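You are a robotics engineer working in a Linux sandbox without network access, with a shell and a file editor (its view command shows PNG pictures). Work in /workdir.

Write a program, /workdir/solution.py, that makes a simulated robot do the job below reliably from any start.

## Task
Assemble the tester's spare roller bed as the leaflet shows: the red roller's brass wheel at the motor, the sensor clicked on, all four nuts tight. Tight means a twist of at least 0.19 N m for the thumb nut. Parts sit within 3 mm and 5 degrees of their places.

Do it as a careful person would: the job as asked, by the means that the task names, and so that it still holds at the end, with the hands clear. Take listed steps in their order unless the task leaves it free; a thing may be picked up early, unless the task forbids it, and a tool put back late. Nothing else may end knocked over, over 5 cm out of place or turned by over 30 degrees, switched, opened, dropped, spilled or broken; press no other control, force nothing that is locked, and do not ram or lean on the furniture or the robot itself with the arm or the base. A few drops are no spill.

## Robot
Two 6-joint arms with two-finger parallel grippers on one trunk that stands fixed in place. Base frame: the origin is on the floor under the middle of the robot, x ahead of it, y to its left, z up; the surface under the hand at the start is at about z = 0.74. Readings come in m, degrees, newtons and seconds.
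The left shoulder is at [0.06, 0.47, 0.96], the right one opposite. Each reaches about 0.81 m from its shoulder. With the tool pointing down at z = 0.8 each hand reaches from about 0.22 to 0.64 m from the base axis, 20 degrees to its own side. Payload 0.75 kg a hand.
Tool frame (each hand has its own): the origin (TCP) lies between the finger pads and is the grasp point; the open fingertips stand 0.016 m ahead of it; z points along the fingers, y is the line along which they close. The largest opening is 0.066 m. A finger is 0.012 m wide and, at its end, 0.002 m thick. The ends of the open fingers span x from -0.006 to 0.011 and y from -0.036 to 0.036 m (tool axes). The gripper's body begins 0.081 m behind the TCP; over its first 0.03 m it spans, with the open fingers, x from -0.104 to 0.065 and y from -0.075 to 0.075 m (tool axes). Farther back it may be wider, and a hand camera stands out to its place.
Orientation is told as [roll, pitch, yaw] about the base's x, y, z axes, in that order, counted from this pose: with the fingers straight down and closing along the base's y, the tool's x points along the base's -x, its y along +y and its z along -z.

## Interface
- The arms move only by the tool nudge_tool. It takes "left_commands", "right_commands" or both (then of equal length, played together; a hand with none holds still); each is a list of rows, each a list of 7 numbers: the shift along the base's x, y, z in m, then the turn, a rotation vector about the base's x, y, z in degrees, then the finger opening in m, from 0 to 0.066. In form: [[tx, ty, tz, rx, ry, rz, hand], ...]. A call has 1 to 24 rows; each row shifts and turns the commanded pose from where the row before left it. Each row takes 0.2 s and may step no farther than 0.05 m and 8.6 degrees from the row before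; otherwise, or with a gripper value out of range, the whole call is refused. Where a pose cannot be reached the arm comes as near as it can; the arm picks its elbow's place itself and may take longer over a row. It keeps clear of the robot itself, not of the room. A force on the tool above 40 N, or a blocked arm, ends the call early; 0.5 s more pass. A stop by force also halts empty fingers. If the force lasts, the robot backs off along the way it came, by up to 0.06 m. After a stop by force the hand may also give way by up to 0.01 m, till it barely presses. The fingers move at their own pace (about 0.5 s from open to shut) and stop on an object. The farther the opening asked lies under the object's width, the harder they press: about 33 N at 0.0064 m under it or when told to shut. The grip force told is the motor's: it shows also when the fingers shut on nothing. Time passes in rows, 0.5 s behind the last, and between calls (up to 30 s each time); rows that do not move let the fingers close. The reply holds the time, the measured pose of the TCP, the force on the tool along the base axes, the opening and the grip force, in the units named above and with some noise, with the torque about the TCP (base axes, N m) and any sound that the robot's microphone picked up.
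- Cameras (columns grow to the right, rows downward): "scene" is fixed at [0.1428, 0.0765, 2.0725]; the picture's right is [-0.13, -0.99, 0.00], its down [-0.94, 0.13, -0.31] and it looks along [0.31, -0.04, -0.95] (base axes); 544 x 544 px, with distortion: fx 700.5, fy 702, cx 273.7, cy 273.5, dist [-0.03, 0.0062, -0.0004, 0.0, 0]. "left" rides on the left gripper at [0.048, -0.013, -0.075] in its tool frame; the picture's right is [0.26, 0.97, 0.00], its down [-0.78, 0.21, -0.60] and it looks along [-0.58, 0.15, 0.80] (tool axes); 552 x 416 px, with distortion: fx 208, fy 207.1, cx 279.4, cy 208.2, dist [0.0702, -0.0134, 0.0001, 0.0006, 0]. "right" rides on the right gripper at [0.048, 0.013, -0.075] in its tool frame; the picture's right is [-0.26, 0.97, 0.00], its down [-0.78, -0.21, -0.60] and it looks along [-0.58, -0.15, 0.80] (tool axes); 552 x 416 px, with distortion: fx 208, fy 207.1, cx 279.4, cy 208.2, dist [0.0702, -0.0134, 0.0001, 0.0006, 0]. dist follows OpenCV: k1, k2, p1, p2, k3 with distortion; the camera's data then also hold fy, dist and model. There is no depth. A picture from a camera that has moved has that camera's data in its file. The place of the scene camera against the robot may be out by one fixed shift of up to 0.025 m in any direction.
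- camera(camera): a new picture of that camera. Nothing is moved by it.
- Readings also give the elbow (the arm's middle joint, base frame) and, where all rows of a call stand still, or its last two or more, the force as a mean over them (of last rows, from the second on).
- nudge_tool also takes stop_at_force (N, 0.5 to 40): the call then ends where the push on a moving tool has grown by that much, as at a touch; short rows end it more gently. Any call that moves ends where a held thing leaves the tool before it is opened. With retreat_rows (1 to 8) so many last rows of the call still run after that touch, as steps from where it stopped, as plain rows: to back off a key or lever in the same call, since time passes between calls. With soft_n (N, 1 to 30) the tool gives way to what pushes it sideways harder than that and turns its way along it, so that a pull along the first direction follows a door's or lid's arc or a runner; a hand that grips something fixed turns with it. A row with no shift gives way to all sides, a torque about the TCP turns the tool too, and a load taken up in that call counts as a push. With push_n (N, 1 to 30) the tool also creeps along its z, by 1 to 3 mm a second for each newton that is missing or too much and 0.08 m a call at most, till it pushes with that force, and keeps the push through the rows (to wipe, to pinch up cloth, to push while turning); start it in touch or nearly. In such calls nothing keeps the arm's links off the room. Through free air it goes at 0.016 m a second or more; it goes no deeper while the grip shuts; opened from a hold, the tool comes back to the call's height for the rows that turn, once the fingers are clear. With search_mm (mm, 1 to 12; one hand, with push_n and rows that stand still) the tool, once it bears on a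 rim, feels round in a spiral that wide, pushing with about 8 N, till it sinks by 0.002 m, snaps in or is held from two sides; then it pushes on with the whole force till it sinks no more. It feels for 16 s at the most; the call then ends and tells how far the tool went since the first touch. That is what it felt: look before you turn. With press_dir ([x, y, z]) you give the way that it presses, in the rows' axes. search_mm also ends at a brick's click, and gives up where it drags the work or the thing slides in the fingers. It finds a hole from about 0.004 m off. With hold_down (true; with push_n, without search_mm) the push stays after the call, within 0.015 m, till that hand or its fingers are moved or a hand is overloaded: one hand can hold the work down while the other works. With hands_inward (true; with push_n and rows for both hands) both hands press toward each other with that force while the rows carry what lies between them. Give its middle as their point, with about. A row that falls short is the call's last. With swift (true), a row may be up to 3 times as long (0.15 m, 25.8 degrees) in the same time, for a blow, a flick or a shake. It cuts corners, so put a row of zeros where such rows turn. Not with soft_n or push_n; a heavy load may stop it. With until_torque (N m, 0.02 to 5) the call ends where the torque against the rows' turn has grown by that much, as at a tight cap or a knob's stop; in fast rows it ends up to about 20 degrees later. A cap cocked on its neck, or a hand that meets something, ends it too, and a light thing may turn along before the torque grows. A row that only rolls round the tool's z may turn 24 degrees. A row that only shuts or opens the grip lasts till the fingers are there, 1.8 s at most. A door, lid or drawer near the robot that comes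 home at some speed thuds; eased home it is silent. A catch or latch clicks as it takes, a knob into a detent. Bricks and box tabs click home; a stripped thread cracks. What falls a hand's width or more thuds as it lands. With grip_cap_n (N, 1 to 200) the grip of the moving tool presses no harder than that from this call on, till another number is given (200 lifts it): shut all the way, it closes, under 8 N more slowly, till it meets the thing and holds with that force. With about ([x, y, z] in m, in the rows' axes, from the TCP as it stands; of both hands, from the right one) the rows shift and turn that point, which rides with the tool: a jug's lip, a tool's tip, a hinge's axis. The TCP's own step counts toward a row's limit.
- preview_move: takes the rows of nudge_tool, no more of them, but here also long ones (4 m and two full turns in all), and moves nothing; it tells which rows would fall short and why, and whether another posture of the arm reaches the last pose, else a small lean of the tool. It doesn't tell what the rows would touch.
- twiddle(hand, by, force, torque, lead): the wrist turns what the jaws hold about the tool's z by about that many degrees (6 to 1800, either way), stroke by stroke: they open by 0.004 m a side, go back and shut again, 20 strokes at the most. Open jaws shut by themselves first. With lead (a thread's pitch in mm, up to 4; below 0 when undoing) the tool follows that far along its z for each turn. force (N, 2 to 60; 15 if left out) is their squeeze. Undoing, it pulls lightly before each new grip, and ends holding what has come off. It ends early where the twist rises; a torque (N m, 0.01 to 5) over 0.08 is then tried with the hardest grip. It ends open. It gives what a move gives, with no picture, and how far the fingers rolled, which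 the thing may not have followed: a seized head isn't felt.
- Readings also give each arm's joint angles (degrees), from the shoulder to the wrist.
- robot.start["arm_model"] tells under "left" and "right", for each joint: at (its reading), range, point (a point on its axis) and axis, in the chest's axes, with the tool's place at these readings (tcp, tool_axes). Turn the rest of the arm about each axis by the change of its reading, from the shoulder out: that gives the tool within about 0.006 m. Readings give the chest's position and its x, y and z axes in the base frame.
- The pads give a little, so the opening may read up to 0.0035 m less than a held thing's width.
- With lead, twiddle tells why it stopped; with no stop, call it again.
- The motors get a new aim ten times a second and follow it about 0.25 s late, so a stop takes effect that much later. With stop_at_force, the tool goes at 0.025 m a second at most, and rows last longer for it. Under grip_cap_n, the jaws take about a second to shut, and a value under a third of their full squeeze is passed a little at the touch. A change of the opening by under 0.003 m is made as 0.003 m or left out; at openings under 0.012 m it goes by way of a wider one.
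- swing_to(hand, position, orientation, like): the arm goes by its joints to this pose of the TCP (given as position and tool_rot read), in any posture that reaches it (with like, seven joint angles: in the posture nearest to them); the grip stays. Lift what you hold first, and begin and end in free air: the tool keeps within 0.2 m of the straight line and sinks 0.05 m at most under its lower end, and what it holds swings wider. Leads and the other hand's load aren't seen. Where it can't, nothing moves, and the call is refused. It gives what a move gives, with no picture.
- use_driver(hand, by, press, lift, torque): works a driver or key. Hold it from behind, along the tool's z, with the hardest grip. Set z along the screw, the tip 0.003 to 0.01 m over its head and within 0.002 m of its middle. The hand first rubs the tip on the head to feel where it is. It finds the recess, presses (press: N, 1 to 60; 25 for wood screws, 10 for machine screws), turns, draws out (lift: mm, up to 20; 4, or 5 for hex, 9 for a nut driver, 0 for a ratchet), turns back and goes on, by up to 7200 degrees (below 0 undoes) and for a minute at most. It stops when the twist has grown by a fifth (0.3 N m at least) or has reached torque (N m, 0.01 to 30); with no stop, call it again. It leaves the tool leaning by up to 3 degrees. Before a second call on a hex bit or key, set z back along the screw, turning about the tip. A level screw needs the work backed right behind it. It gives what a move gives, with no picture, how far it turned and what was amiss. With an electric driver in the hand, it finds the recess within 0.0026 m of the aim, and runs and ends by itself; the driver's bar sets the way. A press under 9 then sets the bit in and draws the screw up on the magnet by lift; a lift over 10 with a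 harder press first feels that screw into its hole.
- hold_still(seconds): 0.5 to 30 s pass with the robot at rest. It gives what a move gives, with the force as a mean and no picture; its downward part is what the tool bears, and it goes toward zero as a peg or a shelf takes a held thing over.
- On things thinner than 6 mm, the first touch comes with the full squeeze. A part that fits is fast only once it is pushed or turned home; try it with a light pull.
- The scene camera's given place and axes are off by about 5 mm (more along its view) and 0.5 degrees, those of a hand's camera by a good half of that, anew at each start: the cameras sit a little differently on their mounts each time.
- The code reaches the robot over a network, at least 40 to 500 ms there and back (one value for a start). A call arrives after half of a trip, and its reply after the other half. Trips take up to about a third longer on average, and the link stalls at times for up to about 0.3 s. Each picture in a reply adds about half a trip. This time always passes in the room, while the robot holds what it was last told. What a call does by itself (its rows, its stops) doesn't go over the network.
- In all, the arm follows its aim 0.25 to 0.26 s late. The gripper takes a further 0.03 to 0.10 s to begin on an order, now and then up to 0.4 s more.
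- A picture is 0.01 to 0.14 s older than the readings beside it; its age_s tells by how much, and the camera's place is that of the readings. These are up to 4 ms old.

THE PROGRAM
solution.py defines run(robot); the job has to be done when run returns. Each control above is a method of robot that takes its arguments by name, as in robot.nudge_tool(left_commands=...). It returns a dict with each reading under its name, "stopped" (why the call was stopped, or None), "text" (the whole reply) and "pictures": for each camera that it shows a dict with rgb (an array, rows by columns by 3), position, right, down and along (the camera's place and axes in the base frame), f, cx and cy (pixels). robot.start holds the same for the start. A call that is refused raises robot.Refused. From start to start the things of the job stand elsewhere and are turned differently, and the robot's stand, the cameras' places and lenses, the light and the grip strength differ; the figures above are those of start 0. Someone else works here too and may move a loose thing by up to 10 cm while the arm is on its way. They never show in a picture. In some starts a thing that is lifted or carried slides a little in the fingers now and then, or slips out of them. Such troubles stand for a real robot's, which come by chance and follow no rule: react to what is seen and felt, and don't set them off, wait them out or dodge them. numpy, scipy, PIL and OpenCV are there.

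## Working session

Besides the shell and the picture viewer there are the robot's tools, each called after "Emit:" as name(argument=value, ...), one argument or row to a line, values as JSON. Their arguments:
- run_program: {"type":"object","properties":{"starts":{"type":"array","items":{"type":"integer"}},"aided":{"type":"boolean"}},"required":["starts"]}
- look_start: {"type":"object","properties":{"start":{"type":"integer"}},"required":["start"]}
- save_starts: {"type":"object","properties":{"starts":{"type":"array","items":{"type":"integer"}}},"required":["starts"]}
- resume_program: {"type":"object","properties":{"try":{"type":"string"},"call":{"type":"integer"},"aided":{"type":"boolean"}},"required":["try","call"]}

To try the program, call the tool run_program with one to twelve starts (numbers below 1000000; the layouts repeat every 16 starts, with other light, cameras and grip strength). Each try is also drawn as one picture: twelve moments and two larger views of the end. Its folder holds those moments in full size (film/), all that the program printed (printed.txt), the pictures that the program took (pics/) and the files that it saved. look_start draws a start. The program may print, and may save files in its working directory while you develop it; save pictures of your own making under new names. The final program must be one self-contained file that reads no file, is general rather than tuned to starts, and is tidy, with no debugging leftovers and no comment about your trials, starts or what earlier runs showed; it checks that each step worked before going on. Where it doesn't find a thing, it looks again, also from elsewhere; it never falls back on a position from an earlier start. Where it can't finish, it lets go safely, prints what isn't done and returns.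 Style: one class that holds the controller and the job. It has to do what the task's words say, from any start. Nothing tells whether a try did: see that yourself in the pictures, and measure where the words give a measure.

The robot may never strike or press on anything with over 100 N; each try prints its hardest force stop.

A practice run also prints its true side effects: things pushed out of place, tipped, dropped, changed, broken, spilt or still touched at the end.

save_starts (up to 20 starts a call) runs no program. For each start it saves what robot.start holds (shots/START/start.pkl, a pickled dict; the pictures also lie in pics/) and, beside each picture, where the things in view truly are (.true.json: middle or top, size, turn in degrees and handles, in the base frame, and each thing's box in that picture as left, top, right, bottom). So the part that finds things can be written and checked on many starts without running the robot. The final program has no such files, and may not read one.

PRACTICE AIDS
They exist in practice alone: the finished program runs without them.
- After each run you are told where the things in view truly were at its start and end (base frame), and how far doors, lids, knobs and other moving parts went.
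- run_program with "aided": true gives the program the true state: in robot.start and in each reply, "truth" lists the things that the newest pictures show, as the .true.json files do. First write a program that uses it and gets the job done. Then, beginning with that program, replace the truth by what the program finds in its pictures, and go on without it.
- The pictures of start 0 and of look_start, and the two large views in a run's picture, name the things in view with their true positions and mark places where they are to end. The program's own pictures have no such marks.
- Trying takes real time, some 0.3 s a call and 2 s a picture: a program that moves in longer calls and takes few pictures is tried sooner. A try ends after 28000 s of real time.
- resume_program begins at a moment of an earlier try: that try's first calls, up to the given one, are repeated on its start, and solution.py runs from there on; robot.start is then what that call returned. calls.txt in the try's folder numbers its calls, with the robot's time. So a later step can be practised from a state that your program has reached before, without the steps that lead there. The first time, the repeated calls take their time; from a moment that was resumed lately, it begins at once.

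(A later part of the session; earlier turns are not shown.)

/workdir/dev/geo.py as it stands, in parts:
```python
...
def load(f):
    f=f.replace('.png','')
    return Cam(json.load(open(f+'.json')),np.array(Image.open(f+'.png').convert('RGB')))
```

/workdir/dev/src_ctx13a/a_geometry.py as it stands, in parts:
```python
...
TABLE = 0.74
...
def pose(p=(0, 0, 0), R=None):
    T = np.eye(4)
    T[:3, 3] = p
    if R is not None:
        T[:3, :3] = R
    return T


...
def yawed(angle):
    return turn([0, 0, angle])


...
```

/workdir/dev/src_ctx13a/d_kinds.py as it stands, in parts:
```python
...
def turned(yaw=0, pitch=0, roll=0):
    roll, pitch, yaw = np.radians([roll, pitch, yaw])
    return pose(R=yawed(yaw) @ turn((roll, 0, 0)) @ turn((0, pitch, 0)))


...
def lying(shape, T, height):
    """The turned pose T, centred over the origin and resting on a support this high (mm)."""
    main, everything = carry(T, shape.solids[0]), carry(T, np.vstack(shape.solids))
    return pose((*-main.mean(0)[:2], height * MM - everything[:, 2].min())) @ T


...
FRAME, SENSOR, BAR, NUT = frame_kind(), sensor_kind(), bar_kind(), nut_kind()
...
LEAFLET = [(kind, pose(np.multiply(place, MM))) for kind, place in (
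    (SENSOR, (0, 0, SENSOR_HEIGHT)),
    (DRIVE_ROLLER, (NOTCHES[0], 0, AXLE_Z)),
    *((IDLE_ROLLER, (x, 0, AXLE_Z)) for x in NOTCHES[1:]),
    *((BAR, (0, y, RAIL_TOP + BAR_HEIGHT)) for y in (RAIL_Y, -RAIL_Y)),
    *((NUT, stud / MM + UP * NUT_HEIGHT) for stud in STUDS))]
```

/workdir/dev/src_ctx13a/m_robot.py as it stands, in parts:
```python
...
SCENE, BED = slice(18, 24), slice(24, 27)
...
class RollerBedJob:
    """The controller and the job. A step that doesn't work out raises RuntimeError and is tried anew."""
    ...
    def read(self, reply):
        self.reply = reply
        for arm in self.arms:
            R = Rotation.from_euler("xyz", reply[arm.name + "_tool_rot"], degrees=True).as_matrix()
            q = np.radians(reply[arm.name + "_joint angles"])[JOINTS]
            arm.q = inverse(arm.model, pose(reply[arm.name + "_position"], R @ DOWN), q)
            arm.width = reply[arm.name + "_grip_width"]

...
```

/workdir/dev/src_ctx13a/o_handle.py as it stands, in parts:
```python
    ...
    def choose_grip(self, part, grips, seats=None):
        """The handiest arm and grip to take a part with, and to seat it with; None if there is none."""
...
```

```bash
cd /workdir; cat src/m_robot.py; cat src/d_kinds.py
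```

```text
JOINTS = [0, 1, 3, 4, 5, 6]
EASY_RANGE = np.radians([[-165, -95, 10, -100, 20, -168], [165, 66, 165, 100, 118, 168]])
FRICTION_LEAD = 0.9 * np.radians([0.2, 0.83, 0.45, 0.13, 0.26, 0.22])
STIFFNESS = np.array([43, 265, 227, 10.4, 37, 10.4])
WRIST_BEHIND_TOOL, WRIST_REACH, ARM_LENGTH = 0.2, 0.59, 0.601
GRIPPER_BODY = [(x, y * s, -0.09) for x, y in ((0.065, 0.075), (-0.065, 0.075), (-0.104, 0.04))
                for s in (-1, 1)] + [(0.08, 0, -0.065)]
WORK_AREA = lattice(np.arange(0.26, 0.7, 0.03), np.arange(-0.5, 0.42, 0.03), [TABLE])
WAIST_LEAD = np.radians(5)
STAND_EDGE = 0.124, 0.8045
WIDE_OPEN = 0.066
FAIR_MERIT, GOOD_MERIT = 1.15, 1.3
TRAVEL_HEIGHT = TABLE + 0.12
STROKE, SLOW_FROM, LEAST_TURN, NUT_GAPE = 300, 2000, 1700, 0.037
SURE_TWIST, FULL_TWIST = 0.27, 0.36
SCENE, BED = slice(18, 24), slice(24, 27)
FELL_SHORT = "the arm can't get there"
WARNINGS = ("leant on", "the arm touches something"), ("short by", FELL_SHORT)


def stand_gap(T, opening):
    """The room between a hand, taken as six balls, and the edge of the robot's stand."""
    balls = np.array([(0, opening / 2 + 0.006, -0.032, 0.08), (0, opening / 2 + 0.002, -0.079, 0.098),
                      (-0.079, 0.038, -0.13, 0.077)])
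    balls = np.r_[balls, balls * (1, -1, 1, 1)]
    beyond = (carry(T, balls[:, :3])[:, ::2] - STAND_EDGE).clip(0)
    return (np.linalg.norm(beyond, axis=1) - balls[:, 3]).min()


def finger_ends(opening):
    """Corners around the two fingertips, in the tool's frame."""
    return lattice((-0.006, 0.009), (-opening / 2 - 0.007, opening / 2 + 0.007), [FINGERTIPS[2]])


def frame_at(x, y, yaw):
    return pose((x, y, PLATE_TOP), yawed(yaw))


class RollerBedJob:
    """The controller and the job. A step that doesn't work out raises RuntimeError and is tried anew."""

    def __init__(self, robot):
        self.robot = robot
        self.left, self.right = self.arms = self.new_arm("left", 1), self.new_arm("right", -1)
        self.read(robot.start)
        for arm in self.arms:
            reading, arm.aim = forward(arm.model, arm.q)[0], arm.q
            arm.mount = inv(reading) @ make_view(robot.start["pictures"][arm.name]).T
            arm.told_mount = arm.mount
        self.parts, self.fitted, self.misses, self.trays = [], [], [], np.zeros((0, 3))
        self.least_merit, self.attempt, self.dropped = FAIR_MERIT, 0, set()
        self.whim = np.random.default_rng(0)  # keeps a part from being laid the same way over and over
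        self.reset_state()

    def reset_state(self):
        """Per arm six joint offsets and a shift, the scene camera's error, the frame's x, y and yaw."""
        arm_doubt = np.r_[np.radians([1, 1, 1, 2.5, 2.5, 2.5]), [4 * MM] * 3]
        scene_doubt = np.r_[[15 * MM] * 3, np.radians([0.5] * 3)]
        self.doubt = np.diag(np.r_[arm_doubt, arm_doubt, scene_doubt, 1, 1, 1] ** 2)
        self.state, self.calibrated = np.zeros(27), False

    def new_arm(self, name, side):
        told, chest = self.robot.start["arm_model"][name], self.robot.start["chest position"]
        model = Record(zero=np.radians(told["at"])[JOINTS], axes=unit(np.array(told["axis"]))[JOINTS],
                       points=np.add(told["point"], chest)[JOINTS],
                       limits=np.radians(np.add(told["range"], (1.5, -1.5)))[JOINTS].T,
                       home=pose(np.add(told["tcp"], chest), squared_up(told["tool_axes"])))
        first = 0 if side > 0 else 9
        return Record(name=name, side=side, model=model, shoulder=model.points[1], sag=np.zeros(6),
                      offsets=slice(first, first + 6), shift=slice(first + 6, first + 9),
                      opening=WIDE_OPEN, held=None, parked=False)

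    # Where the hands truly are

    def read(self, reply):
        self.reply = reply
        for arm in self.arms:
            R = Rotation.from_euler("xyz", reply[arm.name + "_tool_rot"], degrees=True).as_matrix()
            q = np.radians(reply[arm.name + "_joint angles"])[JOINTS]
            arm.q = inverse(arm.model, pose(reply[arm.name + "_position"], R @ DOWN), q)
            arm.width = reply[arm.name + "_grip_width"]

    def tool(self, arm, q=None, state=None):
        q, state = arm.q if q is None else q, self.state if state is None else state
        return pose(state[arm.shift]) @ forward(arm.model, q + state[arm.offsets])[0]

    def wrist_for(self, arm, goal):
        """The way from the shoulder to the wrist when the tool is at the goal."""
        return carry(goal, (0, 0, -WRIST_BEHIND_TOOL)) - self.state[arm.shift] - arm.shoulder

    def stretch(self, arm, goal):
        return np.linalg.norm(self.wrist_for(arm, goal))

    def joints_for(self, arm, goal, q=None):
        """The joint angles that bring the tool to the goal, or as near as the arm is long."""
        offsets, wrist = self.state[arm.offsets], self.wrist_for(arm, goal)
        if q is None:
            roll = wrap(heading(-goal[:3, 0]) - heading(wrist))
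            q = np.array([-arm.side * heading(wrist), 0.25, 1.35, 0, 1.55, arm.side * roll])
        short = unit(wrist) * max(0, np.linalg.norm(wrist) - ARM_LENGTH)
        return inverse(arm.model, pose(-self.state[arm.shift] - short) @ goal, q + offsets) - offsets

    def reaches(self, arm, goal, rises=(0,)):
        """Whether the tool can take this pose, raised by each of these heights."""
        if any(self.stretch(arm, pose(UP * rise) @ goal) > WRIST_REACH for rise in rises):
            return False
        q = self.joints_for(arm, goal)
        in_range = np.all((EASY_RANGE[0] < q) & (q < EASY_RANGE[1]))
        return in_range and stand_gap(forward(arm.model, q)[0], 0.04) > 4 * MM

    def awkwardness(self, arm, goal, rises):
        if not self.reaches(arm, goal, rises):
            return np.inf
        return (10 * (1 + goal[2, 2]) + 0.1 * self.joints_for(arm, goal)[5] ** 2
                + 50 * max(0, self.stretch(arm, goal) - 0.565)
                + 50 * max(0, 0.025 - stand_gap(goal, 0.03)))

    def leaning(self, arm, point, yaw=None, rises=(0,)):
        """The most upright pose at a point; by default the camera is on the shoulder's side."""
        outward = heading(point - arm.shoulder)
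        upright = yawed(outward if yaw is None else yaw) @ DOWN
        for lean in np.radians(np.arange(0, 60, 2)):
            goal = pose(point, turn(yawed(outward) @ (0, -lean, 0)) @ upright)
            if self.reaches(arm, goal, rises):
                return goal
        raise RuntimeError("a place is out of reach")

    # Moving

    def allowed(self, arm, q, margin):
        """The aim q, moved off the robot's stand and into the joints' ranges."""
        T, opening = forward(arm.model, q)[0], max(arm.opening, arm.width)
        while stand_gap(T, opening) < margin:
            T[0, 3] += MM
        return inverse(arm.model, T, q).clip(*arm.model.limits)

    def rest(self, arm):
        """Aims the arm at where it is, which makes its commanded pose known again."""
        arm.aim = self.allowed(arm, arm.q + arm.sag, 2 * MM)
        T = forward(arm.model, arm.aim)[0]
        angles = Rotation.from_matrix(T[:3, :3] @ DOWN).as_euler("xyz", degrees=True)
        self.read(self.robot.swing_to(hand=arm.name, position=T[:3, 3].tolist(),
                                      orientation=angles.tolist(),
                                      like=self.reply[arm.name + "_joint angles"]))

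    def send(self, aims, margin=0, most_turn=8.4, **options):
        """Plays joint aims, given by arm name; returns why they weren't all played, or None."""
        arms = [arm for arm in self.arms if arm.name in aims]
        steps = []
        for arm in arms:
            path = [arm.aim] + [self.allowed(arm, q, margin) for q in aims[arm.name]]
            poses = [forward(arm.model, q)[0] for q in path]
            steps.append([gap(A, B) for A, B in zip(poses, poses[1:])])
            arm.aim, arm.parked = path[-1], False
        steps = np.array(steps)
        steps[..., 3:] = np.degrees(steps[..., 3:])
        lengths = np.linalg.norm(steps.reshape(len(arms), -1, 2, 3), axis=3) / (0.048, most_turn)
        pieces = lengths.max((0, 2)).astype(int) + 1
        steps = np.repeat(steps / pieces[:, None], pieces, axis=1)
        for first in range(0, steps.shape[1], 24):
            rows = {arm.name + "_commands": [[*row, arm.opening] for row in own.tolist()]
                    for arm, own in zip(arms, steps[:, first:first + 24])}
            self.read(self.robot.nudge_tool(**rows, **options))
            remarks = [meaning for words, meaning in WARNINGS if words in self.reply["text"]]
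            trouble = self.reply["stopped"] or next(iter(remarks), None)
            if trouble:
                for arm in self.arms:
                    self.rest(arm)
                return trouble
        return None

    def route(self, arm, goal, q, step, count=1):
        """Joint angles along the straight way from q to the goal."""
        start, end = self.tool(arm, q)[:3, 3], self.joints_for(arm, goal)
        if np.abs(gap(self.tool(arm, end), goal)).max() > 0.02:
            raise RuntimeError("a place is out of reach")
        line = goal[:3, 3] - start
        count = max(count, int(max(np.linalg.norm(line) / step, np.abs(end - q).max() / 0.12)) + 1)
        path = []
        for t in np.arange(1, count + 1) / count:
            blend = q + t * (end - q)
            T = pose(start + t * line, self.tool(arm, blend)[:3, :3])
            path.append(self.joints_for(arm, T, blend))
        return path

    def aims_along(self, arm, path):
        """Aims that lead each joint through its friction and make up for its sag."""
        way = np.clip(np.diff([arm.q, *path], axis=0) * len(path) / np.radians(0.12), -1, 1)
        lead = way * FRICTION_LEAD
        return np.array([arm.q + lead[0], *(path + lead), path[-1] + lead[-1], path[-1]]) + arm.sag

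    def move(self, arm, *goals, step=0.03, free=True):
        """Takes the tool through the goals; a move in free air also shows how the arm sags."""
        for margin in (0, 0.012, 0.035):
            path = [arm.q]
            for goal in goals:
                path += self.route(arm, goal, path[-1], step)
            trouble = self.send({arm.name: self.aims_along(arm, path[1:])}, margin)
            if trouble != FELL_SHORT:
                break
        if trouble:
            raise RuntimeError(trouble)
        if free:
            arm.sag = arm.sag + (arm.aim - arm.sag - arm.q) * (0.4 if len(path) < 5 else 0.7)

    def give(self, arm):
        """How far the joints' aims have to lead for each newton of downward push."""
        return -forward(arm.model, arm.q)[1][2] / STIFFNESS

    def press(self, arm, *newtons):
        """Bears straight down with each of these forces in turn, from where the tool is."""
        self.send({arm.name: arm.q + arm.sag + np.outer(newtons, self.give(arm))})

    def roll(self, arm, degrees, step=23, **options):
        """Turns the last joint alone, clockwise as seen from above; False if it was stopped."""
        angles = np.r_[np.linspace(0, degrees, int(abs(degrees) / step) + 2)[1:], degrees, degrees]
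        aims = arm.aim - np.outer(np.radians(angles), arm.side * np.eye(6)[5])
        return not self.send({arm.name: aims}, most_turn=24, **options)

    def settle(self, arm, goal, within=1.5 * MM, tries=5):
        """Repeats a move until the tool rests close to the goal."""
        for _ in range(tries):
            error = gap(self.tool(arm), goal)
            if np.linalg.norm(error * (1, 1, 0.5, 0.03, 0.03, 0.03)) < within:
                return
            self.move(arm, goal)

    def raised(self, arm, T, height):
        """The pose lifted to at least this height, and drawn in as far as the reach demands."""
        T = pose(UP * max(0, height - T[2, 3])) @ T
        inward = unit((arm.shoulder - T[:3, 3]) * (1, 1, 0))
        for distance in np.arange(0, 0.1, 0.004):
            if self.reaches(arm, pose(distance * inward) @ T):
                return pose(distance * inward) @ T
        return T

    def travel(self, arm, goal):
        here = self.tool(arm)
        self.move(arm, self.raised(arm, here, TRAVEL_HEIGHT), self.raised(arm, goal, TRAVEL_HEIGHT),
                  goal, step=0.04)

    def park(self, but=None):
        for arm in self.arms:
            if arm is not but and not arm.parked:
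                self.travel(arm, self.leaning(arm, np.array([0.3, 0.48 * arm.side, 1.0])))
                arm.parked = True

    def grip(self, arm, opening, **options):
        arm.opening = opening
        rows = {arm.name + "_commands": [[0, 0, 0, 0, 0, 0, opening]] * 3}
        self.read(self.robot.nudge_tool(**rows, **options))

    # Seeing

    def look(self, arm=None):
        """A view from a hand's camera, or else from the scene camera."""
        name = arm.name if arm else "scene"
        view = make_view(self.robot.camera(camera=name)["pictures"][name])
        view.arm, view.told = arm, view.T
        if arm:
            view.q = arm.q = inverse(arm.model, view.told @ inv(arm.told_mount), arm.q)
            cover(view, finger_shape(arm.width), inv(arm.mount))
        view.T = self.eye(view, self.state)
        if not arm:
            for other in self.arms:
                cover(view, self.bulk(other), inv(view.T))
        return view

    def bulk(self, arm):
        """An arm as three rough solids."""
        tool, cube = self.tool(arm), 0.04 * lattice((-1, 1), (-1, 1), (-1, 1))
        elbow, wrist = self.reply[arm.name + "_elbow"], carry(tool, (0, 0, -WRIST_BEHIND_TOOL))
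        hand = np.r_[GRIPPER_BODY, cube / 2, cube + (0.07, 0, -0.08)]
        ends = cube + arm.shoulder, cube + elbow, cube + wrist, carry(tool, hand)
        return Record(solids=[np.vstack(link) for link in zip(ends, ends[1:])])

    def eye(self, view, state):
        if view.arm:
            return self.tool(view.arm, view.q, state) @ view.arm.mount
        return pose(state[SCENE][:3]) @ view.told @ pose(R=turn(state[SCENE][3:]))

    def bed(self, state=None):
        return frame_at(*(self.state if state is None else state)[BED])

    def bed_shape(self):
        return joined([(FRAME.shape, pose())] + [(part.kind.shape, part.seat) for part in self.fitted])

    def find_fingers(self, arm):
        """Learns from the open fingers in its picture how the camera sits on the hand."""
        view = make_view(self.robot.camera(camera=arm.name)["pictures"][arm.name])
        fit = search(view, finger_shape(arm.width), inv(arm.told_mount), spread(3, 0.3))
        if fit.score > 0.65:
            arm.mount = inv(fit.T)
        return fit.score > 0.65

    def foresee(self, view, state):
        """The frame's pose in the view, how it depends on the state, and what the state misses."""
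        T = inv(self.eye(view, state)) @ self.bed(state)
        slopes = [untwist(inv(T) @ inv(self.eye(view, x)) @ self.bed(x)) * 1e5
                  for x in state + 1e-5 * np.eye(len(state))]
        return T, np.transpose(slopes), spread(0.7, 0.2, about=inv(T))

    def sight_frame(self, view):
        """Fits the frame in a view and corrects the state; returns its pose as seen, or None."""
        T, H, noise = self.foresee(view, self.state)
        held = view.arm and view.arm.held
        others = [(held.kind.shape, inv(view.arm.mount @ T) @ held.in_hand)] if held else []
        fit = search(view, self.bed_shape(), T, H @ self.doubt @ H.T + noise, others)
        if fit.score < 0.42 - 0.007 * len(self.fitted) or fit.support < 40:
            return None
        noise = noise + np.linalg.inv(fit.information + np.eye(6))
        state = self.state
        for _ in range(3):
            T, H, _ = self.foresee(view, state)
            gain = self.doubt @ H.T @ np.linalg.inv(H @ self.doubt @ H.T + noise)
            state = self.state + gain @ (untwist(inv(T) @ fit.T) + H @ (state - self.state))
        self.state, self.doubt = state, self.doubt - gain @ H @ self.doubt
        view.T = self.eye(view, state)
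        return view.T @ fit.T

    def loosen_frame(self, mm, degrees):
        self.doubt[BED, BED] += np.diag([mm * MM, mm * MM, np.radians(degrees)]) ** 2
# The kinds of part. A grip is the tool's pose in the part's frame: `grips` serve to fit the part,
# `rough_grips` only to lay it down elsewhere, in one of its `rests`, each of which has a cost.
# `stances` are the usual ways it lies, `tumbles` the rare ones, each with a weight for its evidence,
# and `alike` the turns that leave it the same. `tilt` and `spin` are the doubts (degrees) about its
# own axes and the vertical, `lengthwise` is how far (mm) a close view may correct it, and a level
# pose with a score of `good_fit` is believed at once.
# The fingers open by `gape` more than its width, and may come down `leeway` off its middle.

def new_kind(name, shape, **traits):
    usual = dict(tumbles=[], rests=[(pose(), 0)], rough_grips=traits.get("grips"),
                 spin=0, lengthwise=2, good_fit=0.65)
    return Record(name=name, shape=shape, **{**usual, **traits})


def tilt_of(kind, T, slack=1):
    return np.maximum(np.multiply(kind.tilt, slack).clip(0, 10), kind.spin * abs(T[2, :3]))


def laying_cost(kind, grip):
    """How awkward it is to lay a part down again from this grip."""
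    leans = [(cost, (rest @ grip)[2, 2]) for rest, cost in kind.rests]
    return min((cost + 10 * (1 + down) + 100 * max(0, down + 0.72) for cost, down in leans
                if down < -0.55), default=np.inf)


def turned(yaw=0, pitch=0, roll=0):
    roll, pitch, yaw = np.radians([roll, pitch, yaw])
    return pose(R=yawed(yaw) @ turn((roll, 0, 0)) @ turn((0, pitch, 0)))


def grip_at(tips, yaw, pitch=0, roll=0):
    """The grip whose lower fingertip corner is at this height (mm); angles in degrees."""
    height = tips + 6 * abs(np.sin(np.radians(pitch)))
    return pose(UP * height * MM) @ turned(yaw, pitch, roll) @ pose((0, 0, 0.016), DOWN)


def lying(shape, T, height):
    """The turned pose T, centred over the origin and resting on a support this high (mm)."""
    main, everything = carry(T, shape.solids[0]), carry(T, np.vstack(shape.solids))
    return pose((*-main.mean(0)[:2], height * MM - everything[:, 2].min())) @ T


def width_in(shape, grip):
    return np.ptp(carry(inv(grip), shape.solids[0])[:, 1])


def grips_around(shape, yaws):
    """Grips from all sides, with the fingertips a little past the middle of the shape."""
    middle = pose(shape.solids[0].mean(0))
    return [middle @ turned(*angles) @ grip_at(-2, 0) for angles in product(yaws, range(-180, 180, 6))]


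def rests_around(yaws):
    """Upright, so little tipped that a part falls upright, or on its side half way to that."""
    return [(pose(), 0)] + [(turned(pitch=pitch) @ turned(yaw), cost)
                            for pitch, cost in ((18, 1), (90, 16), (102, 17)) for yaw in yaws]


def frame_kind():
    shape = frame_shape()
    return new_kind("frame", shape, tint=((-0.26, 0.06, -0.5), (0.12, 0.1, 0.35)),
                    stances=[lying(shape, turned(yaw), 2) for yaw in (0, 180)], tilt=(0.5, 0.5, 2))


def sensor_kind():
    shape = sensor_shape()
    on_side = [turned(yaw, pitch=90) for yaw in (0, 180)]
    on_end = [turned(yaw, roll=90) for yaw in (0, 90, 180, 270)]
    grips = [grip_at(-15, yaw, pitch) for yaw in (90, -90) for pitch in range(-16, 17, 8)]
    return new_kind("sensor", shape, tint=((-0.27, 0.53, -0.53), (0.2, 0.2, 0.4)),
                    stances=[lying(shape, pose(), 2)], tilt=(1, 1, 1), spin=8,
                    tumbles=[(lying(shape, T, 2), 0.85) for T in (*on_side, *on_end, turned(roll=180))],
                    alike=[pose(), turned(180)], gape=16 * MM, leeway=6 * MM,
                    grips=grips, rough_grips=grips_around(shape, range(0, 360, 90)),
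                    rests=rests_around(range(0, 360, 90)))


def roller_kind(name, wheel, tint):
    def grips(lean):
        return [pose((0, 0.006 * wheel, 0)) @ grip_at(0, *angles) @ pose((0, 0, 0.008))
                for angles in product((-90, 90), range(-lean, lean + 1, 6), (-12, 0, 12))]

    shape, ways = roller_shape(wheel), [turned(yaw) for yaw in ((0, 180) if wheel else (0,))]
    tumbles = [(lying(shape, T @ turned(roll=roll), 2), 0.85) for T in ways for roll in (-16, 16)]
    alike = [turned(yaw, pitch) for yaw in ((0,) if wheel else (0, 180)) for pitch in range(-24, 25, 4)]
    return new_kind(name, shape, tint=tint, stances=[pose(UP * 0.016) @ T for T in ways],
                    tumbles=tumbles, tilt=(1.5, 0.01, 5), alike=alike, gape=14 * MM, leeway=9 * MM,
                    grips=grips(30), rough_grips=grips(48))


def bar_kind():
    shape = bar_shape()
    on_edge = pose(UP * -BAR_HEIGHT / 2 * MM) @ turned(roll=90)
    leans = list(product((0, 180), range(-36, 37, 12), range(-24, 25, 6)))
    grips = [grip_at(-8.5, yaw, pitch) for yaw in (0, 180) for pitch in range(-30, 31, 6)]
    rough_grips = ([grip_at(-7.5, *lean) for lean in leans]
                   + [on_edge @ grip_at(-2, *lean) for lean in leans])
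    rests = [(turned(roll=roll), cost) for roll, cost in ((0, 0), (-40, 0), (-140, 0), (-90, 12))]
    return new_kind("clamp bar", shape, tint=((-0.01, 0.06, -0.08), (0.08, 0.1, 0.4)),
                    stances=[lying(shape, pose(), 8), lying(shape, turned(roll=-90), 2)],
                    tumbles=[(lying(shape, turned(roll=roll), 8), 0.52) for roll in (-13, 13)],
                    tilt=(0.25, 2, 3), lengthwise=0.6, good_fit=0.55, alike=[pose(), turned(180)],
                    gape=13 * MM, leeway=5 * MM, grips=grips, rough_grips=rough_grips, rests=rests)


def nut_kind():
    shape, yaws = nut_shape(), range(0, 360, 15)
    tumbles = [(turned(yaw, roll=90), 0.8) for yaw in yaws[::3]] + [(turned(roll=180), 1.2)]
    grips = [grip_at(-11, yaw, pitch) for yaw in yaws for pitch in range(-32, 33, 8)]
    return new_kind("thumb nut", shape, tint=((0.18, -0.7, -0.4), (0.2, 0.3, 0.6)),
                    stances=[lying(shape, pose(), 2)], tilt=(1, 1, 0.01), spin=12,
                    tumbles=[(lying(shape, T, 2), weight) for T, weight in tumbles],
                    alike=[turned(yaw) for yaw in yaws], gape=12 * MM, leeway=4 * MM,
                    grips=grips, rough_grips=grips + grips_around(shape, yaws[::2]),
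                    rests=rests_around(yaws[::2]))


FRAME, SENSOR, BAR, NUT = frame_kind(), sensor_kind(), bar_kind(), nut_kind()
DRIVE_ROLLER = roller_kind("red roller", True, ((1, -0.07, -0.7), (0.25, 0.2, 0.4)))
IDLE_ROLLER = roller_kind("idle roller", False, ((0.02, 0.04, -1.1), (0.12, 0.12, 0.3)))
TRAY_TINT = (0.16, -0.72, -0.35), (0.12, 0.2, 0.35)

STUDS = np.array([(x, y, STUD_TOP) for x in (-STUD_X, STUD_X) for y in (-RAIL_Y, RAIL_Y)]) * MM
LEAFLET = [(kind, pose(np.multiply(place, MM))) for kind, place in (
    (SENSOR, (0, 0, SENSOR_HEIGHT)),
    (DRIVE_ROLLER, (NOTCHES[0], 0, AXLE_Z)),
    *((IDLE_ROLLER, (x, 0, AXLE_Z)) for x in NOTCHES[1:]),
    *((BAR, (0, y, RAIL_TOP + BAR_HEIGHT)) for y in (RAIL_Y, -RAIL_Y)),
    *((NUT, stud / MM + UP * NUT_HEIGHT) for stud in STUDS))]
```

```bash
cd /workdir; cat dev/hook.py dev/lib.py dev/t85.py dev/t86.py dev/t87.py dev/x8.py dev/x9.py; cat src/c_wide.py; ls runs | tail -30
```

```text
exec(open('/workdir/dev/lib.py').read())
import traceback
NOTHING=object(); LOG=[]; WATCH=True
def say(*a):
    print(*a,file=open('log.txt','a'))
class Counted:
    def __init__(s,robot,n=0): s._r=robot; s.n=n; s.start=robot.start; s.Refused=robot.Refused; s.truth=[]; s.last=None
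    def __getattr__(s,k):
        f=getattr(s._r,k)
        def g(**kw):
            t=time.time()
            try: r=f(**kw)
            except s.Refused as e: say(s.n,'REFUSED',k,str(e)[:200]); raise
            s.n+=1; s.last=r; print(s.n,k,'%.2f'%t,'%.2f'%(time.time()-t),r.get('time'),file=open('times.txt','a'))
            if r.get('truth'): s.truth=r['truth']
            if 'JOB' in globals() and hasattr(JOB,'state'): pickle.dump((s.n,k,kw,{a:b for a,b in r.items() if a not in('pictures','text')},[(a.aim,a.sag) for a in JOB.arms],JOB.state,[f.name for f in traceback.extract_stack() if f.filename=='all.py']),open('calls.pkl','ab'))
            if r.get('stopped') and 'torque grew' not in r['stopped']: say(s.n,'STOPPED',r['stopped'][:110],[f.name for f in traceback.extract_stack() if f.filename=='all.py'][-4:])
            for l in r.get('text','').splitlines():
                if k!='camera' and not l.startswith(('time','left_','right_','chest','left joints','right joints','stopped','stops so far')): say(s.n,'TEXT',l[:200])
            return r
        return g
_search=search
_joined=joined
def joined(placed):
    r=_joined(placed); r.placed=placed; return r
def N(): return JOB.robot.n if 'JOB' in globals() else 0
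def search(view,shape,guess,doubt,others=(),**k):
    t=time.time(); fit=_search(view,shape,guess,doubt,others,**k)
    i=len(LOG); LOG.append(1)
    say(N(),'   fit%d'%i,getattr(shape,'name','frame' if hasattr(shape,'placed') else 'fingers'),'score %.2f sup %.0f'%(fit.score,fit.support),mmdeg(untwist(inv(guess)@fit.T)))
    os.makedirs('fits',exist_ok=True)
    d={k:v for k,v in vars(view).items() if k not in('image','arm','rgb','free')}
    d['rgb']=cv2.imencode('.jpg',view.rgb,[1,95])[1]; d['free']=cv2.imencode('.png',view.free.astype(np.uint8))[1]
    nm=lambda s:getattr(s,'name',None) or s
    if hasattr(shape,'placed'): shape=Record(placed=[(a.name,T.copy()) for a,T in shape.placed])
    pickle.dump((d,nm(shape),guess,doubt,[(nm(s),T) for s,T in others],fit),open('fits/%03d.pkl'%i,'wb'))
    return fit
def truth_pose(o):
    T=pose(o['centre'],yawed(np.radians(o['yaw']))); n=o['name']
    if 'frame' in n: T=T@pose((0,-0.0185,0)); T[2,3]=PLATE_TOP
    up={'speed sensor':0.0117,'thumb nut':0.0075,'clamp bar':0.0058}.get(n,0)
    return T@pose((0,-0.008*(n=='drive roller'),up))
class Pk(pickle.Pickler):
    def persistent_id(s,o):
        for n,k in KINDS.items():
            if o is k: return n
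class Un(pickle.Unpickler):
    def persistent_load(s,n): return KINDS[n]
def checkpoint(job,name):
    r=job.robot; d=dict(vars(job)); d.pop('robot'); Pk(open('ck_%s.pkl'%name,'wb')).dump((d,r.n,r.truth))
def restore(robot,path):
    global JOB
    d,n,tr=Un(open(path,'rb')).load(); JOB=job=RollerBedJob.__new__(RollerBedJob); vars(job).update(d); job.robot=Counted(robot,n); job.robot.truth=tr; return job
def tell_truth(j,names=None):
    j.look(); tr=j.robot.truth; F=[truth_pose(o) for o in tr if 'frame' in o['name']]
    for o in tr:
        if F and o['name'] in KINDS and o['name']!='roller bed frame':
            p=carry(inv(F[0]),o['centre'])*1e3
            if abs(p[0])<130 and abs(p[1])<100 and (names is None or names in o['name']): say('   TRUE',o['name'],p,'yaw %.0f'%wrap(o['yaw']-np.degrees(heading(F[0][:3,0])),360),'tilt',o['tilt'])
def watch(name,before=None,after=None):
    f=getattr(RollerBedJob,name)
    def g(s,*a,**k):
        if before:
            m=before(s,*a,**k)
            if m is not None: say(N(),name,*m)
        try: r=f(s,*a,**k)
        except Setback as e:
            if not getattr(e,'told',0): e.told=1; say(N(),'SETBACK in',name,':',e)
            raise
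        if after and after(s,r,*a,**k)[0] is not NOTHING: say(N(),' ',name,'->',*after(s,r,*a,**k))
        return r
    setattr(RollerBedJob,name,g)
def _ck(s,tag): checkpoint(s,str(N())); return tag,'t%.0f'%s.reply['time']
def lean_of(T): return 'lean %.0f roll %.0f yaw %.0f'%(np.degrees(np.arccos(np.clip(-T[2,2],-1,1))),np.degrees(np.arcsin(T[2,1])),np.degrees(heading(-T[:3,0])))
watch('fit_part',lambda s,k,seat:_ck(s,'==== %s %s'%(k.name,seat[:2,3]*1e3)))
watch('screw_down',lambda s,n:_ck(s,'===='),lambda s,r,n:('turned %.0f'%n.turned,))
watch('bring_frame_near',lambda s:_ck(s,'===='),lambda s,r:(s.state[BED],'unhandy %.1f'%s.unhandiness(s.state[BED][None])[0]))
watch('calibrate',lambda s:('====',)); watch('recover',lambda s:_ck(s,''))
watch('best_spot',None,lambda s,r:(s.state[BED],r[0],'%.1f'%r[1])); watch('find_frame',None,lambda s,r:(s.state[BED],))
watch('spot_parts',None,lambda s,r,v,k:[v.arm.name if v.arm else 'scene']+['%s(%.0f %.0f %.2f)'%(p.kind.name[:1]+p.kind.name[-3:],*p.T[:2,3]*1e3,p.merit) for p in s.parts])
watch('pick',lambda s,a,p,g:(a.name,p.T[:3,3]*1e3,'tilt %.0f'%np.degrees(np.arccos(min(1,p.T[2,2]))),lean_of(p.T@g)),lambda s,r,a,p,g:(a.width,mmdeg(untwist(g@p.in_hand))))
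watch('free_place',None,lambda s,r,a:(r[:3,3],lean_of(r)))
watch('lower',None,lambda s,r,a,g,h:(r,mmdeg(gap(pose(UP*h)@g,s.tool(a))),lean_of(g),s.reply[a.name+'_force']))
watch('looks_seated',None,lambda s,r,*a:(r,)); watch('holds_fast',None,lambda s,r,*a:(r,))
watch('run_nut',None,lambda s,r,a,n:(a.name,r,'%.0f'%n.turned,a.width,s.twist_on(a))); watch('wring_nut',None,lambda s,r,a:(r,a.width))
for _n in('move','press','take_nut','take_frame','sight_part','sight_held','aim_at','hover','find'): watch(_n)
def run(robot):
    global JOB
    t=time.time(); JOB=j=RollerBedJob(Counted(robot)); j.assemble(); tell_truth(j); say('END t%.0f real %.0f cpu %.0f'%(j.reply['time'],time.time()-t,time.process_time()))
def load_calls(run):
    f=open('/workdir/runs/%s/calls.pkl'%run,'rb'); out=[]
    while True:
        try: out.append(Record(**dict(zip('n k kw r arms state stack'.split(),pickle.load(f)))))
        except EOFError: return out
watch('make_room',None,lambda s,r,v,b:(r,b.T[:3,3]*1e3)); watch('slide',None,lambda s,r,a,p,w:(p*1e3,w*1e3,lean_of(s.tool(a))))
watch('feel_frame',None,lambda s,r,h:((s.state[BED]*(1e3,1e3,57.3)).round(1),*[np.round(s.reply[a.name+'_force']) for a in s.arms]))
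watch('fetch')

watch('check_grip'); watch('accept',None,lambda s,r,v,p,f,*a:(r,'%.2f'%f.score,p.T[:3,3]*1e3,'tilt %.0f'%np.degrees(np.arccos(min(1,p.T[2,2])))) if not r or len(p.lifts)>1 else (NOTHING,))
watch('stays_seated',None,lambda s,r,*a:(r,))
watch('sidestep',None,lambda s,r,v,p,g:('%.0f'%((inv(g)@r)[1,3]*1e3),))
watch('note',lambda s,p,v:None,lambda s,r,p,v:('STRAY',p.kind.name,'%.2f'%p.merit,carry(inv(s.bed()),p.T[:3,3])*1e3) if len(p.lifts)>1 else (NOTHING,))
import glob,pickle,json,time,sys,os
from PIL import Image
SOURCE=''.join(open(_f).read() for _f in sorted(glob.glob('/workdir/src/[a-z]_*.py')))
import linecache; linecache.cache['all.py']=(len(SOURCE),None,SOURCE.splitlines(True),'all.py')
exec(compile(SOURCE,'all.py','exec'))
np.set_printoptions(precision=2,suppress=True,linewidth=200)
def mmdeg(x): return np.r_[np.asarray(x[:3])*1e3,np.degrees(x[3:])]
def overlay(view,items,scale=2,mask=True,gamma=0.75):
    im=(np.clip(view.rgb/230,0,1)**gamma*255).astype(np.uint8)
    im=cv2.resize(im,None,fx=scale,fy=scale,interpolation=cv2.INTER_CUBIC)
    if mask:
        m=cv2.resize(view.free.astype(np.uint8),None,fx=scale,fy=scale,interpolation=cv2.INTER_NEAREST)
        im[cv2.morphologyEx(m,cv2.MORPH_GRADIENT,np.ones((2,2),np.uint8))>0]=(255,255,0)
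    for it in items:
        shape,T,col=it[:3]; others=it[3] if len(it)>3 else ()
        for p in in_picture(view,T,*visible_edges(shape,T,others))[1]:
            cv2.circle(im,tuple(np.rint(((p+.5)*scale-.5)*16).astype(int)),int(8*scale),col,-1,cv2.LINE_AA,4)
    return im
def sheet(ims,cols,out='/workdir/pics/a.png'):
    ims=list(ims); h=max(i.shape[0] for i in ims); w=max(i.shape[1] for i in ims)
    ims=[np.pad(i,((0,h-i.shape[0]),(0,w-i.shape[1]),(0,0))) for i in ims]
    while len(ims)%cols: ims.append(np.zeros_like(ims[0]))
    Image.fromarray(np.vstack([np.hstack(ims[i:i+cols]) for i in range(0,len(ims),cols)])).save(out)
def load_picture(path):
    d=json.load(open(path[:-4]+'.json')); d['rgb']=np.array(Image.open(path).convert('RGB')); return d
KINDS={'speed sensor':SENSOR,'drive roller':DRIVE_ROLLER,'idle roller':IDLE_ROLLER,'clamp bar':BAR,'thumb nut':NUT,'roller bed frame':FRAME}
for _k in KINDS.values(): _k.shape.name=_k.name
def load_fit(run,i):
    d,shape,guess,doubt,others,fit=pickle.load(open('%s/fits/%03d.pkl'%(run,int(i)),'rb')); v=Record(**d); v.arm=None
    v.rgb=cv2.imdecode(v.rgb,1); v.free=cv2.imdecode(v.free,0)>0; v.image=cv2.GaussianBlur(np.sqrt(v.rgb.astype(np.float32)/255+0.02),(0,0),0.6)
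    sh=lambda n:[k.shape for k in KINDS.values() if k.name==n][0] if isinstance(n,str) else n
    if hasattr(shape,'placed'): shape=joined([(sh(n),T) for n,T in shape.placed])
    return v,sh(shape),guess,doubt,[(sh(s),T) for s,T in others],fit
import re
def start_truth(n):
    d=json.load(open(glob.glob('/workdir/shots/%d/pics/*scene*.true.json'%(n%16))[0])); return d if isinstance(d,list) else d['things']
def fit_lines(run):
    for l in open('/workdir/runs/%s/log.txt'%run):
        m=re.match(r'(\d+) +fit(\d+) (.*) score',l)
        yield (int(m[1]),int(m[2]),m[3],l) if m else (None,None,None,l)
Setback=RuntimeError
exec(open('/workdir/dev/lib.py').read())
run='/workdir/runs/053_start250/pics/'
for n in ('097','283','284','293','294','329','361','393'):
    v=make_view(load_picture(run+n+'_scene.png')); v.arm=None
    fl=flatten(v); f=spot(v,fl,BAR,9); m=sweep(fl,BAR,9)
    print(n,' | '.join('%.0f %.0f m%.2f (%.2f r%.2f)'%(*p.T[:2,3]*1e3,p.merit,mm[0],runs_on(v,BAR.shape,inv(v.T)@p.T)) for p,mm in zip(f,m) if p.merit>1.0))
# hand views
ims=[]
for n in ('286','288'):
    v=make_view(load_picture(run+n+'_right.png')); v.arm=None
    cover(v,finger_shape(.066),inv(pose((0.048,0.013,-0.075),squared_up([[-0.26,0.97,0],[-0.78,-0.21,-0.6],[-0.58,-0.15,0.8]]))))
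    best=[]
    for st in BAR.stances+[T for T,_ in BAR.tumbles]:
        T=pose((.682,-.343,TABLE),yawed(np.radians(-77)))@st
        f=search(v,BAR.shape,inv(v.T)@T,spread((12,12,10),(3,6,6))); best.append(f); W=v.T@f.T
        print(n,'%.2f %.0f'%(f.score,f.support),W[:3,3]*1e3,W[2,:3])
    ims.append(overlay(v,[(BAR.shape,max(best,key=evidence).T,(255,0,0))],1))
sheet(ims,2)
exec(open('/workdir/dev/lib.py').read())
run='/workdir/runs/053_start250/pics/'
def hand(n):
    v=make_view(load_picture(run+n+'_right.png')); v.arm=None
    cover(v,finger_shape(.066),inv(pose((0.048,0.013,-0.075),squared_up([[-0.26,0.97,0],[-0.78,-0.21,-0.6],[-0.58,-0.15,0.8]])))); return v
j=RollerBedJob.__new__(RollerBedJob); j.parts=[]; j.fitted=[]; j.attempt=1; j.misses=[]; j.state=np.zeros(27); j.state[BED]=5,5,0
_s=search
def search(v,*a,**k):
    f=_s(v,*a,**k); W=v.T@f.T; print('    %.2f %.0f'%(f.score,f.support),W[:3,3]*1e3,W[2,:3]); return f
a,b=hand('286'),hand('288')
for dx,dy in ((0,0),(.004,.005),(-.004,-.005)):
    F=pose((.682+dx,-.348+dy,TABLE),yawed(np.radians(-77)))
    p=Record(kind=BAR,T=F@BAR.stances[0],footing=F,lifts=[pose()],on_frame=False)
    print(j.size_up(a,p),p.T[:3,3]*1e3,p.T[2,:3])
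    p.T=pose((.0065,.007,.001))@p.T
    try: j.sight_part(b,p,3)
    except RuntimeError as e: print(e)
exec(open('/workdir/dev/hook.py').read())
rows=[]
for run in sorted(glob.glob('/workdir/runs/04[1-6]_*')):
    name=os.path.basename(run)
    if not os.path.exists(run+'/calls.pkl'): continue
    C=load_calls(name)
    for i,c in enumerate(C):
        if 'holds_fast' in c.stack and 'start_nut' in c.stack and c.k=='nudge_tool' and 'holds_fast' not in C[i-1].stack:
            a='left' if 'left_commands' in c.kw else 'right'
            dz=(c.r[a+'_position'][2]-C[i-1].r[a+'_position'][2])*1e3
            rows.append((dz,c.r[a+'_force'][2],C[i-1].r[a+'_force'][2],name,c.n,a))
rows.sort()
print(' '.join('%.1f(%.0f,%.0f)'%r[:3] for r in rows))
exec(open('/workdir/dev/hook.py').read())
# bars only
LEAFLET[:]=[(k,T) for k,T in LEAFLET if k is BAR]
_survey=RollerBedJob.spot_parts
def spot_parts(s,view,kinds):
    keep=LEAFLET[:]; n=len(s.fitted)
    LEAFLET.extend([(SENSOR,0),(DRIVE_ROLLER,0)]+[(IDLE_ROLLER,0)]*3+[(NUT,0)]*4)
    try: return _survey(s,view,kinds)
    finally: LEAFLET[:]=keep
RollerBedJob.spot_parts=spot_parts
watch('close_view',None,lambda s,r,p,seats:(r.arm.name,p.T[:3,3]*1e3,'far %.0f'%(1e3*np.linalg.norm((p.T[:3,3]-r.arm.shoulder)[:2])),lean_of(s.tool(r.arm))))
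watch('close_on',None,lambda s,r,a,g:(r,a.width))
exec(open('/workdir/dev/hook.py').read())
# sensor and nuts only; the sensor and three nuts are laid down on their side or dropped tilted
LEAFLET[:]=[(k,T) for k,T in LEAFLET if k in (SENSOR,NUT)]
_survey=RollerBedJob.spot_parts
def spot_parts(s,view,kinds):
    keep=LEAFLET[:]
    LEAFLET.extend([(DRIVE_ROLLER,0)]+[(IDLE_ROLLER,0)]*3+[(BAR,0)]*2)
    try: return _survey(s,view,kinds)
    finally: LEAFLET[:]=keep
RollerBedJob.spot_parts=spot_parts
RollerBedJob.screw_down=lambda s,n:None
_travel=RollerBedJob.travel; DROPS={0,1,2,3}; RNG=None
def travel(s,arm,goal):
    global RNG
    if RNG is None: RNG=np.random.default_rng(int(s.robot.start['pictures']['scene']['rgb'].sum()))
    i=len(s.fitted)
    if arm.held and i in DROPS and traceback.extract_stack()[-2].name=='fit_part':
        DROPS.discard(i); P=s.free_place(arm)[:3,3]
        for _ in range(200):
            T=pose(P+UP*RNG.uniform(.04,.08))@turned(RNG.uniform(0,360),RNG.uniform(25,60))@turned(RNG.uniform(0,360))@pose(R=DOWN)
            if s.reaches(arm,T,(0,.03)) and carry(T,GRIPPER_BODY)[:,2].min()>TABLE+.05: break
        _travel(s,arm,T); s.grip(arm,arm.width+0.008); say(N(),'SETBACK in INJECTED DROP',arm.held.kind.name,P*1e3); s.grip(arm,0)
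        raise Setback('dropped')
    return _travel(s,arm,goal)
RollerBedJob.travel=travel
# Spotting things anywhere on the table, in a view laid flat on a grid

CELL = 2 * MM
GRID = np.stack(np.broadcast_arrays(np.arange(0.17, 0.8, CELL), np.arange(-0.62, 0.56, CELL)[:, None],
                                    TABLE + 0.016), -1)


def tints(view):
    """Red and blue against green, and brightness, as logarithms relative to the table's white."""
    red, green, blue = np.moveaxis(np.log(view.rgb.astype(np.float32) + 8), -1, 0)
    tint = np.stack([red - green, blue - green, (red + green + blue) / 3], -1)
    seen = tint[view.free]
    pale = (np.abs(seen[:, :2]).sum(1) < 0.5) & (seen[:, 2] >= np.median(seen[:, 2]))
    return tint - np.median(seen[pale] if pale.any() else seen, 0)


def red_eyes(view, T):
    """Of a sensor's eyes that should show, how many more are red than are not."""
    pixels = project(view, carry(T, np.array([(0, -7, 0.5), (0, 7, 0.5)]) * MM))
    red, blue, _ = sample(tints(view), pixels[None])[0].T
    shown = is_free(view, pixels) & (unit(inv(T)[:3, 3])[2] > 0.25)
    return np.sign(red - blue)[shown].sum()


def flatten(view):
    pixels = project(view, carry(inv(view.T), GRID))
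    free = is_free(view, pixels)
    return Record(edges=edge_maps(sample(view.image, pixels), free, 2), free=free,
                  tints=sample(tints(view), pixels))


def outline_of(shape, count):
    """Points around the main solid as seen from above, and their normals, as complex numbers."""
    corners = shape.solids[0][:, :2].round(6)
    corners = corners[ConvexHull(corners).vertices] @ (1, 1j)
    sides = np.roll(corners, -1) - corners
    ends = np.cumsum(abs(sides))
    along = (np.arange(count) + 0.5) / count * ends[-1]
    i = np.searchsorted(ends, along)
    return corners[i] + sides[i] * (1 - (ends[i] - along) / abs(sides[i])), sides[i] * 1j


def likeness(flat, tint, tolerance):
    return np.exp(-0.5 * (((flat.tints - tint) / tolerance) ** 2).sum(-1)) * flat.free


def sweep(flat, kind, most):
    """The places where a kind's outline and colour match best: rows of score, x, y, yaw."""
    outline, normals = outline_of(kind.shape, 48)
    inner = outline.mean() + 0.7 * (outline[::2] - outline.mean())
    size, pad = flat.free.shape, 90
    maps = np.r_[flat.edges, [likeness(flat, *kind.tint)]].astype(np.float32)
    maps = np.pad(maps, ((0, 0), (pad, pad), (pad, pad)))
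    best, best_yaw = np.zeros(size, np.float32), np.zeros(size)
    for yaw in np.arange(0, np.pi, min(0.2, 4.5 * MM / abs(outline).max())):
        channels = np.r_[np.rint((np.angle(normals) + yaw) * 8 / np.pi) % 8, [8] * len(inner)]
        cells = (np.r_[outline, inner] - outline.mean()) * np.exp(1j * yaw) / CELL + pad * (1 + 1j)
        score = np.zeros(size, np.float32)
        for k, i, j in np.rint([channels, cells.imag, cells.real]).astype(int).T:
            score += maps[k, i:i + size[0], j:j + size[1]]
        best_yaw[score > best] = yaw
        best = np.maximum(best, score)
    best[(GRID[..., 0] < REACH_AHEAD[0]) | (GRID[..., 0] > REACH_AHEAD[1])] = 0
    places = []
    for _ in range(most):
        cell = np.unravel_index(best.argmax(), size)
        places.append((best[cell] / len(outline), *GRID[cell][:2], best_yaw[cell]))
        local = ((GRID - GRID[cell])[..., :2] @ (1, 1j)) * np.exp(-1j * best_yaw[cell])
        best[(abs(local.real) < 1.3 * np.ptp(outline.real) / 2 + 0.005)
             & (abs(local.imag) < 1.3 * np.ptp(outline.imag) / 2 + 0.005)] = 0
    return places


def runs_on(view, shape, T):
    """How clearly a shape's long edges go on past one of its ends, as a mat's or a table's do."""
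    points, tangents = visible_edges(shape, T)
    scores = []
    for side in (-1, 1):
        end = (abs(tangents[:, 0]) > 0.9) & (side * points[:, 0] > 0.068)
        _, pixels, normals = in_picture(view, T, points[end] + (side * 0.05, 0, 0), tangents[end])
        scores.append(match_edges(view, pixels, normals, 0.7)[1].mean() if len(pixels) else 0.3)
    return max(scores)


def spot(view, flat, kind, most):
    """The likeliest things of a kind in a view; a good one has a merit of 1.4 or more."""
    found = []
    for match, x, y, yaw in sweep(flat, kind, most):
        footing = pose((x, y, TABLE), yawed(yaw))
        fits = []
        for stance in kind.stances + [T for T, _ in kind.tumbles]:
            T = inv(view.T) @ footing @ stance
            fits.append(refine(view, kind.shape, T, T, spread(3, tilt_of(kind, stance))))
        fit = max(fits[:len(kind.stances)], key=lambda fit: fit.score)
        merit = match + max(fit.score, max(fit.score for fit in fits) - 0.05)
        if kind is BAR:
            merit += 0.1 - runs_on(view, kind.shape, fit.T) / 2
        found.append(Record(kind=kind, footing=footing, lifts=[pose()], T=view.T @ fit.T, merit=merit))
    return found


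def tray_points(flat):
    """Points along the rims of the yellow trays, and others that mark the ground they cover."""
    def morphed(mask, operation, size):
        return cv2.morphologyEx(mask.astype(np.uint8), operation, np.ones((size, size), np.uint8))

    yellow = morphed(likeness(flat, *TRAY_TINT) > 0.2, cv2.MORPH_CLOSE, 15)
    yellow &= morphed(yellow | ~flat.free, cv2.MORPH_OPEN, 25)
    trays = np.zeros_like(yellow)
    for contour in cv2.findContours(yellow, cv2.RETR_EXTERNAL, cv2.CHAIN_APPROX_SIMPLE)[0]:
        cv2.fillConvexPoly(trays, cv2.convexHull(contour), 1)
    rims = trays * morphed(flat.free, cv2.MORPH_ERODE, 7) > morphed(trays, cv2.MORPH_ERODE, 3)
    return np.r_[GRID[rims][::2] - UP * 0.003, GRID[::8, ::8][trays[::8, ::8] > 0] - UP * 0.03]


051_start20
051_start21
051_start22
051_start23
051_start27
051_start28
052_start220
052_start221
052_start222
052_start223
052_start224
052_start225
052_start226
052_start227
052_start228
052_start229
052_start230
052_start231
053_start232
053_start233
053_start234
053_start235
053_start248
053_start249
053_start250
053_start251
053_start252
053_start253
053_start254
053_start255
```

```bash
cd /workdir; cat > dev/t88.py <<'E'
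exec(open('/workdir/dev/lib.py').read())
start=pickle.load(open('/workdir/shots/10/start.pkl','rb'))
j=RollerBedJob(Record(start=start)); j.state[BED]=0.36,0,0; j.attempt=1
seats=[LEAFLET[5][1]@T for T in BAR.alike]
for x,y in ((.682,-.343),(.688,-.336),(.695,-.33),(.70,-.33)):
  for roll in (0,13,-13,-90):
    T=pose((x,y,TABLE),yawed(np.radians(-77)))@lying(BAR.shape,turned(roll=roll),8)
    p=Record(kind=BAR,T=T)
    a=j.choose_grip(p,BAR.grips,seats); b=j.choose_grip(p,BAR.rough_grips)
    f=lambda c: None if c is None else (c[0].name,'lean %.0f'%np.degrees(np.arccos(-(T@c[1])[2,2])),'roll %.0f'%np.degrees(np.arcsin((T@c[1])[2,1])))
    print(x,y,roll,'dist %.3f'%np.linalg.norm((T[:3,3]-j.right.shoulder)[:2]),f(a),f(b))
E
python3 dev/t88.py; cat runs/053_start250/printed.txt | head -20; sed -n 255,300p runs/053_start250/calls.txt | cut -c1-150
```

```text
0.682 -0.343 0 dist 0.635 None ('right', 'lean 18', 'roll -18')
0.682 -0.343 13 dist 0.633 None ('right', 'lean 13', 'roll -13')
0.682 -0.343 -13 dist 0.636 None None
0.682 -0.343 -90 dist 0.641 None ('right', 'lean 18', 'roll -18')
0.688 -0.336 0 dist 0.642 None ('right', 'lean 18', 'roll -18')
0.688 -0.336 13 dist 0.641 None ('right', 'lean 19', 'roll 19')
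0.688 -0.336 -13 dist 0.643 None None
0.688 -0.336 -90 dist 0.648 None ('right', 'lean 18', 'roll -18')
0.695 -0.33 0 dist 0.650 None ('right', 'lean 18', 'roll -18')
0.695 -0.33 13 dist 0.649 None ('right', 'lean 19', 'roll 19')
0.695 -0.33 -13 dist 0.651 None None
0.695 -0.33 -90 dist 0.656 None ('right', 'lean 24', 'roll -24')
0.7 -0.33 0 dist 0.655 None ('right', 'lean 18', 'roll -18')
0.7 -0.33 13 dist 0.654 None ('right', 'lean 19', 'roll 19')
0.7 -0.33 -13 dist 0.656 None None
0.7 -0.33 -90 dist 0.661 None ('right', 'lean 24', 'roll -24')
Stopped: the clamp bar has moved. Not done: clamp bar, thumb nut, thumb nut, thumb nut, thumb nut
255 482.1 s camera
256 487.0 s nudge_tool
257 487.1 s camera
258 490.8 s nudge_tool
259 490.9 s camera
260 494.7 s nudge_tool
261 494.8 s camera
262 500.4 s nudge_tool
263 500.5 s camera
264 504.1 s swing_to
265 504.9 s swing_to
266 509.2 s nudge_tool
267 510.0 s swing_to
268 510.1 s camera
269 511.3 s swing_to
270 511.4 s camera
271 511.9 s camera
272 518.7 s nudge_tool
273 518.8 s camera
274 524.0 s nudge_tool
275 524.2 s camera
276 529.8 s nudge_tool
277 529.9 s camera
278 536.6 s nudge_tool
279 538.3 s nudge_tool
280 542.1 s nudge_tool
281 542.2 s camera
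282 547.1 s nudge_tool
283 547.2 s camera
284 553.0 s nudge_tool
285 553.1 s camera
286 557.8 s nudge_tool
287 557.9 s camera
288 559.0 s camera
289 560.7 s camera
290 565.6 s nudge_tool
291 565.7 s camera
292 569.6 s nudge_tool
293 569.7 s camera
294 573.4 s nudge_tool
295 573.5 s camera
296 578.4 s nudge_tool
297 578.5 s camera
298 582.3 s nudge_tool
299 582.4 s camera
300 586.1 s nudge_tool
```

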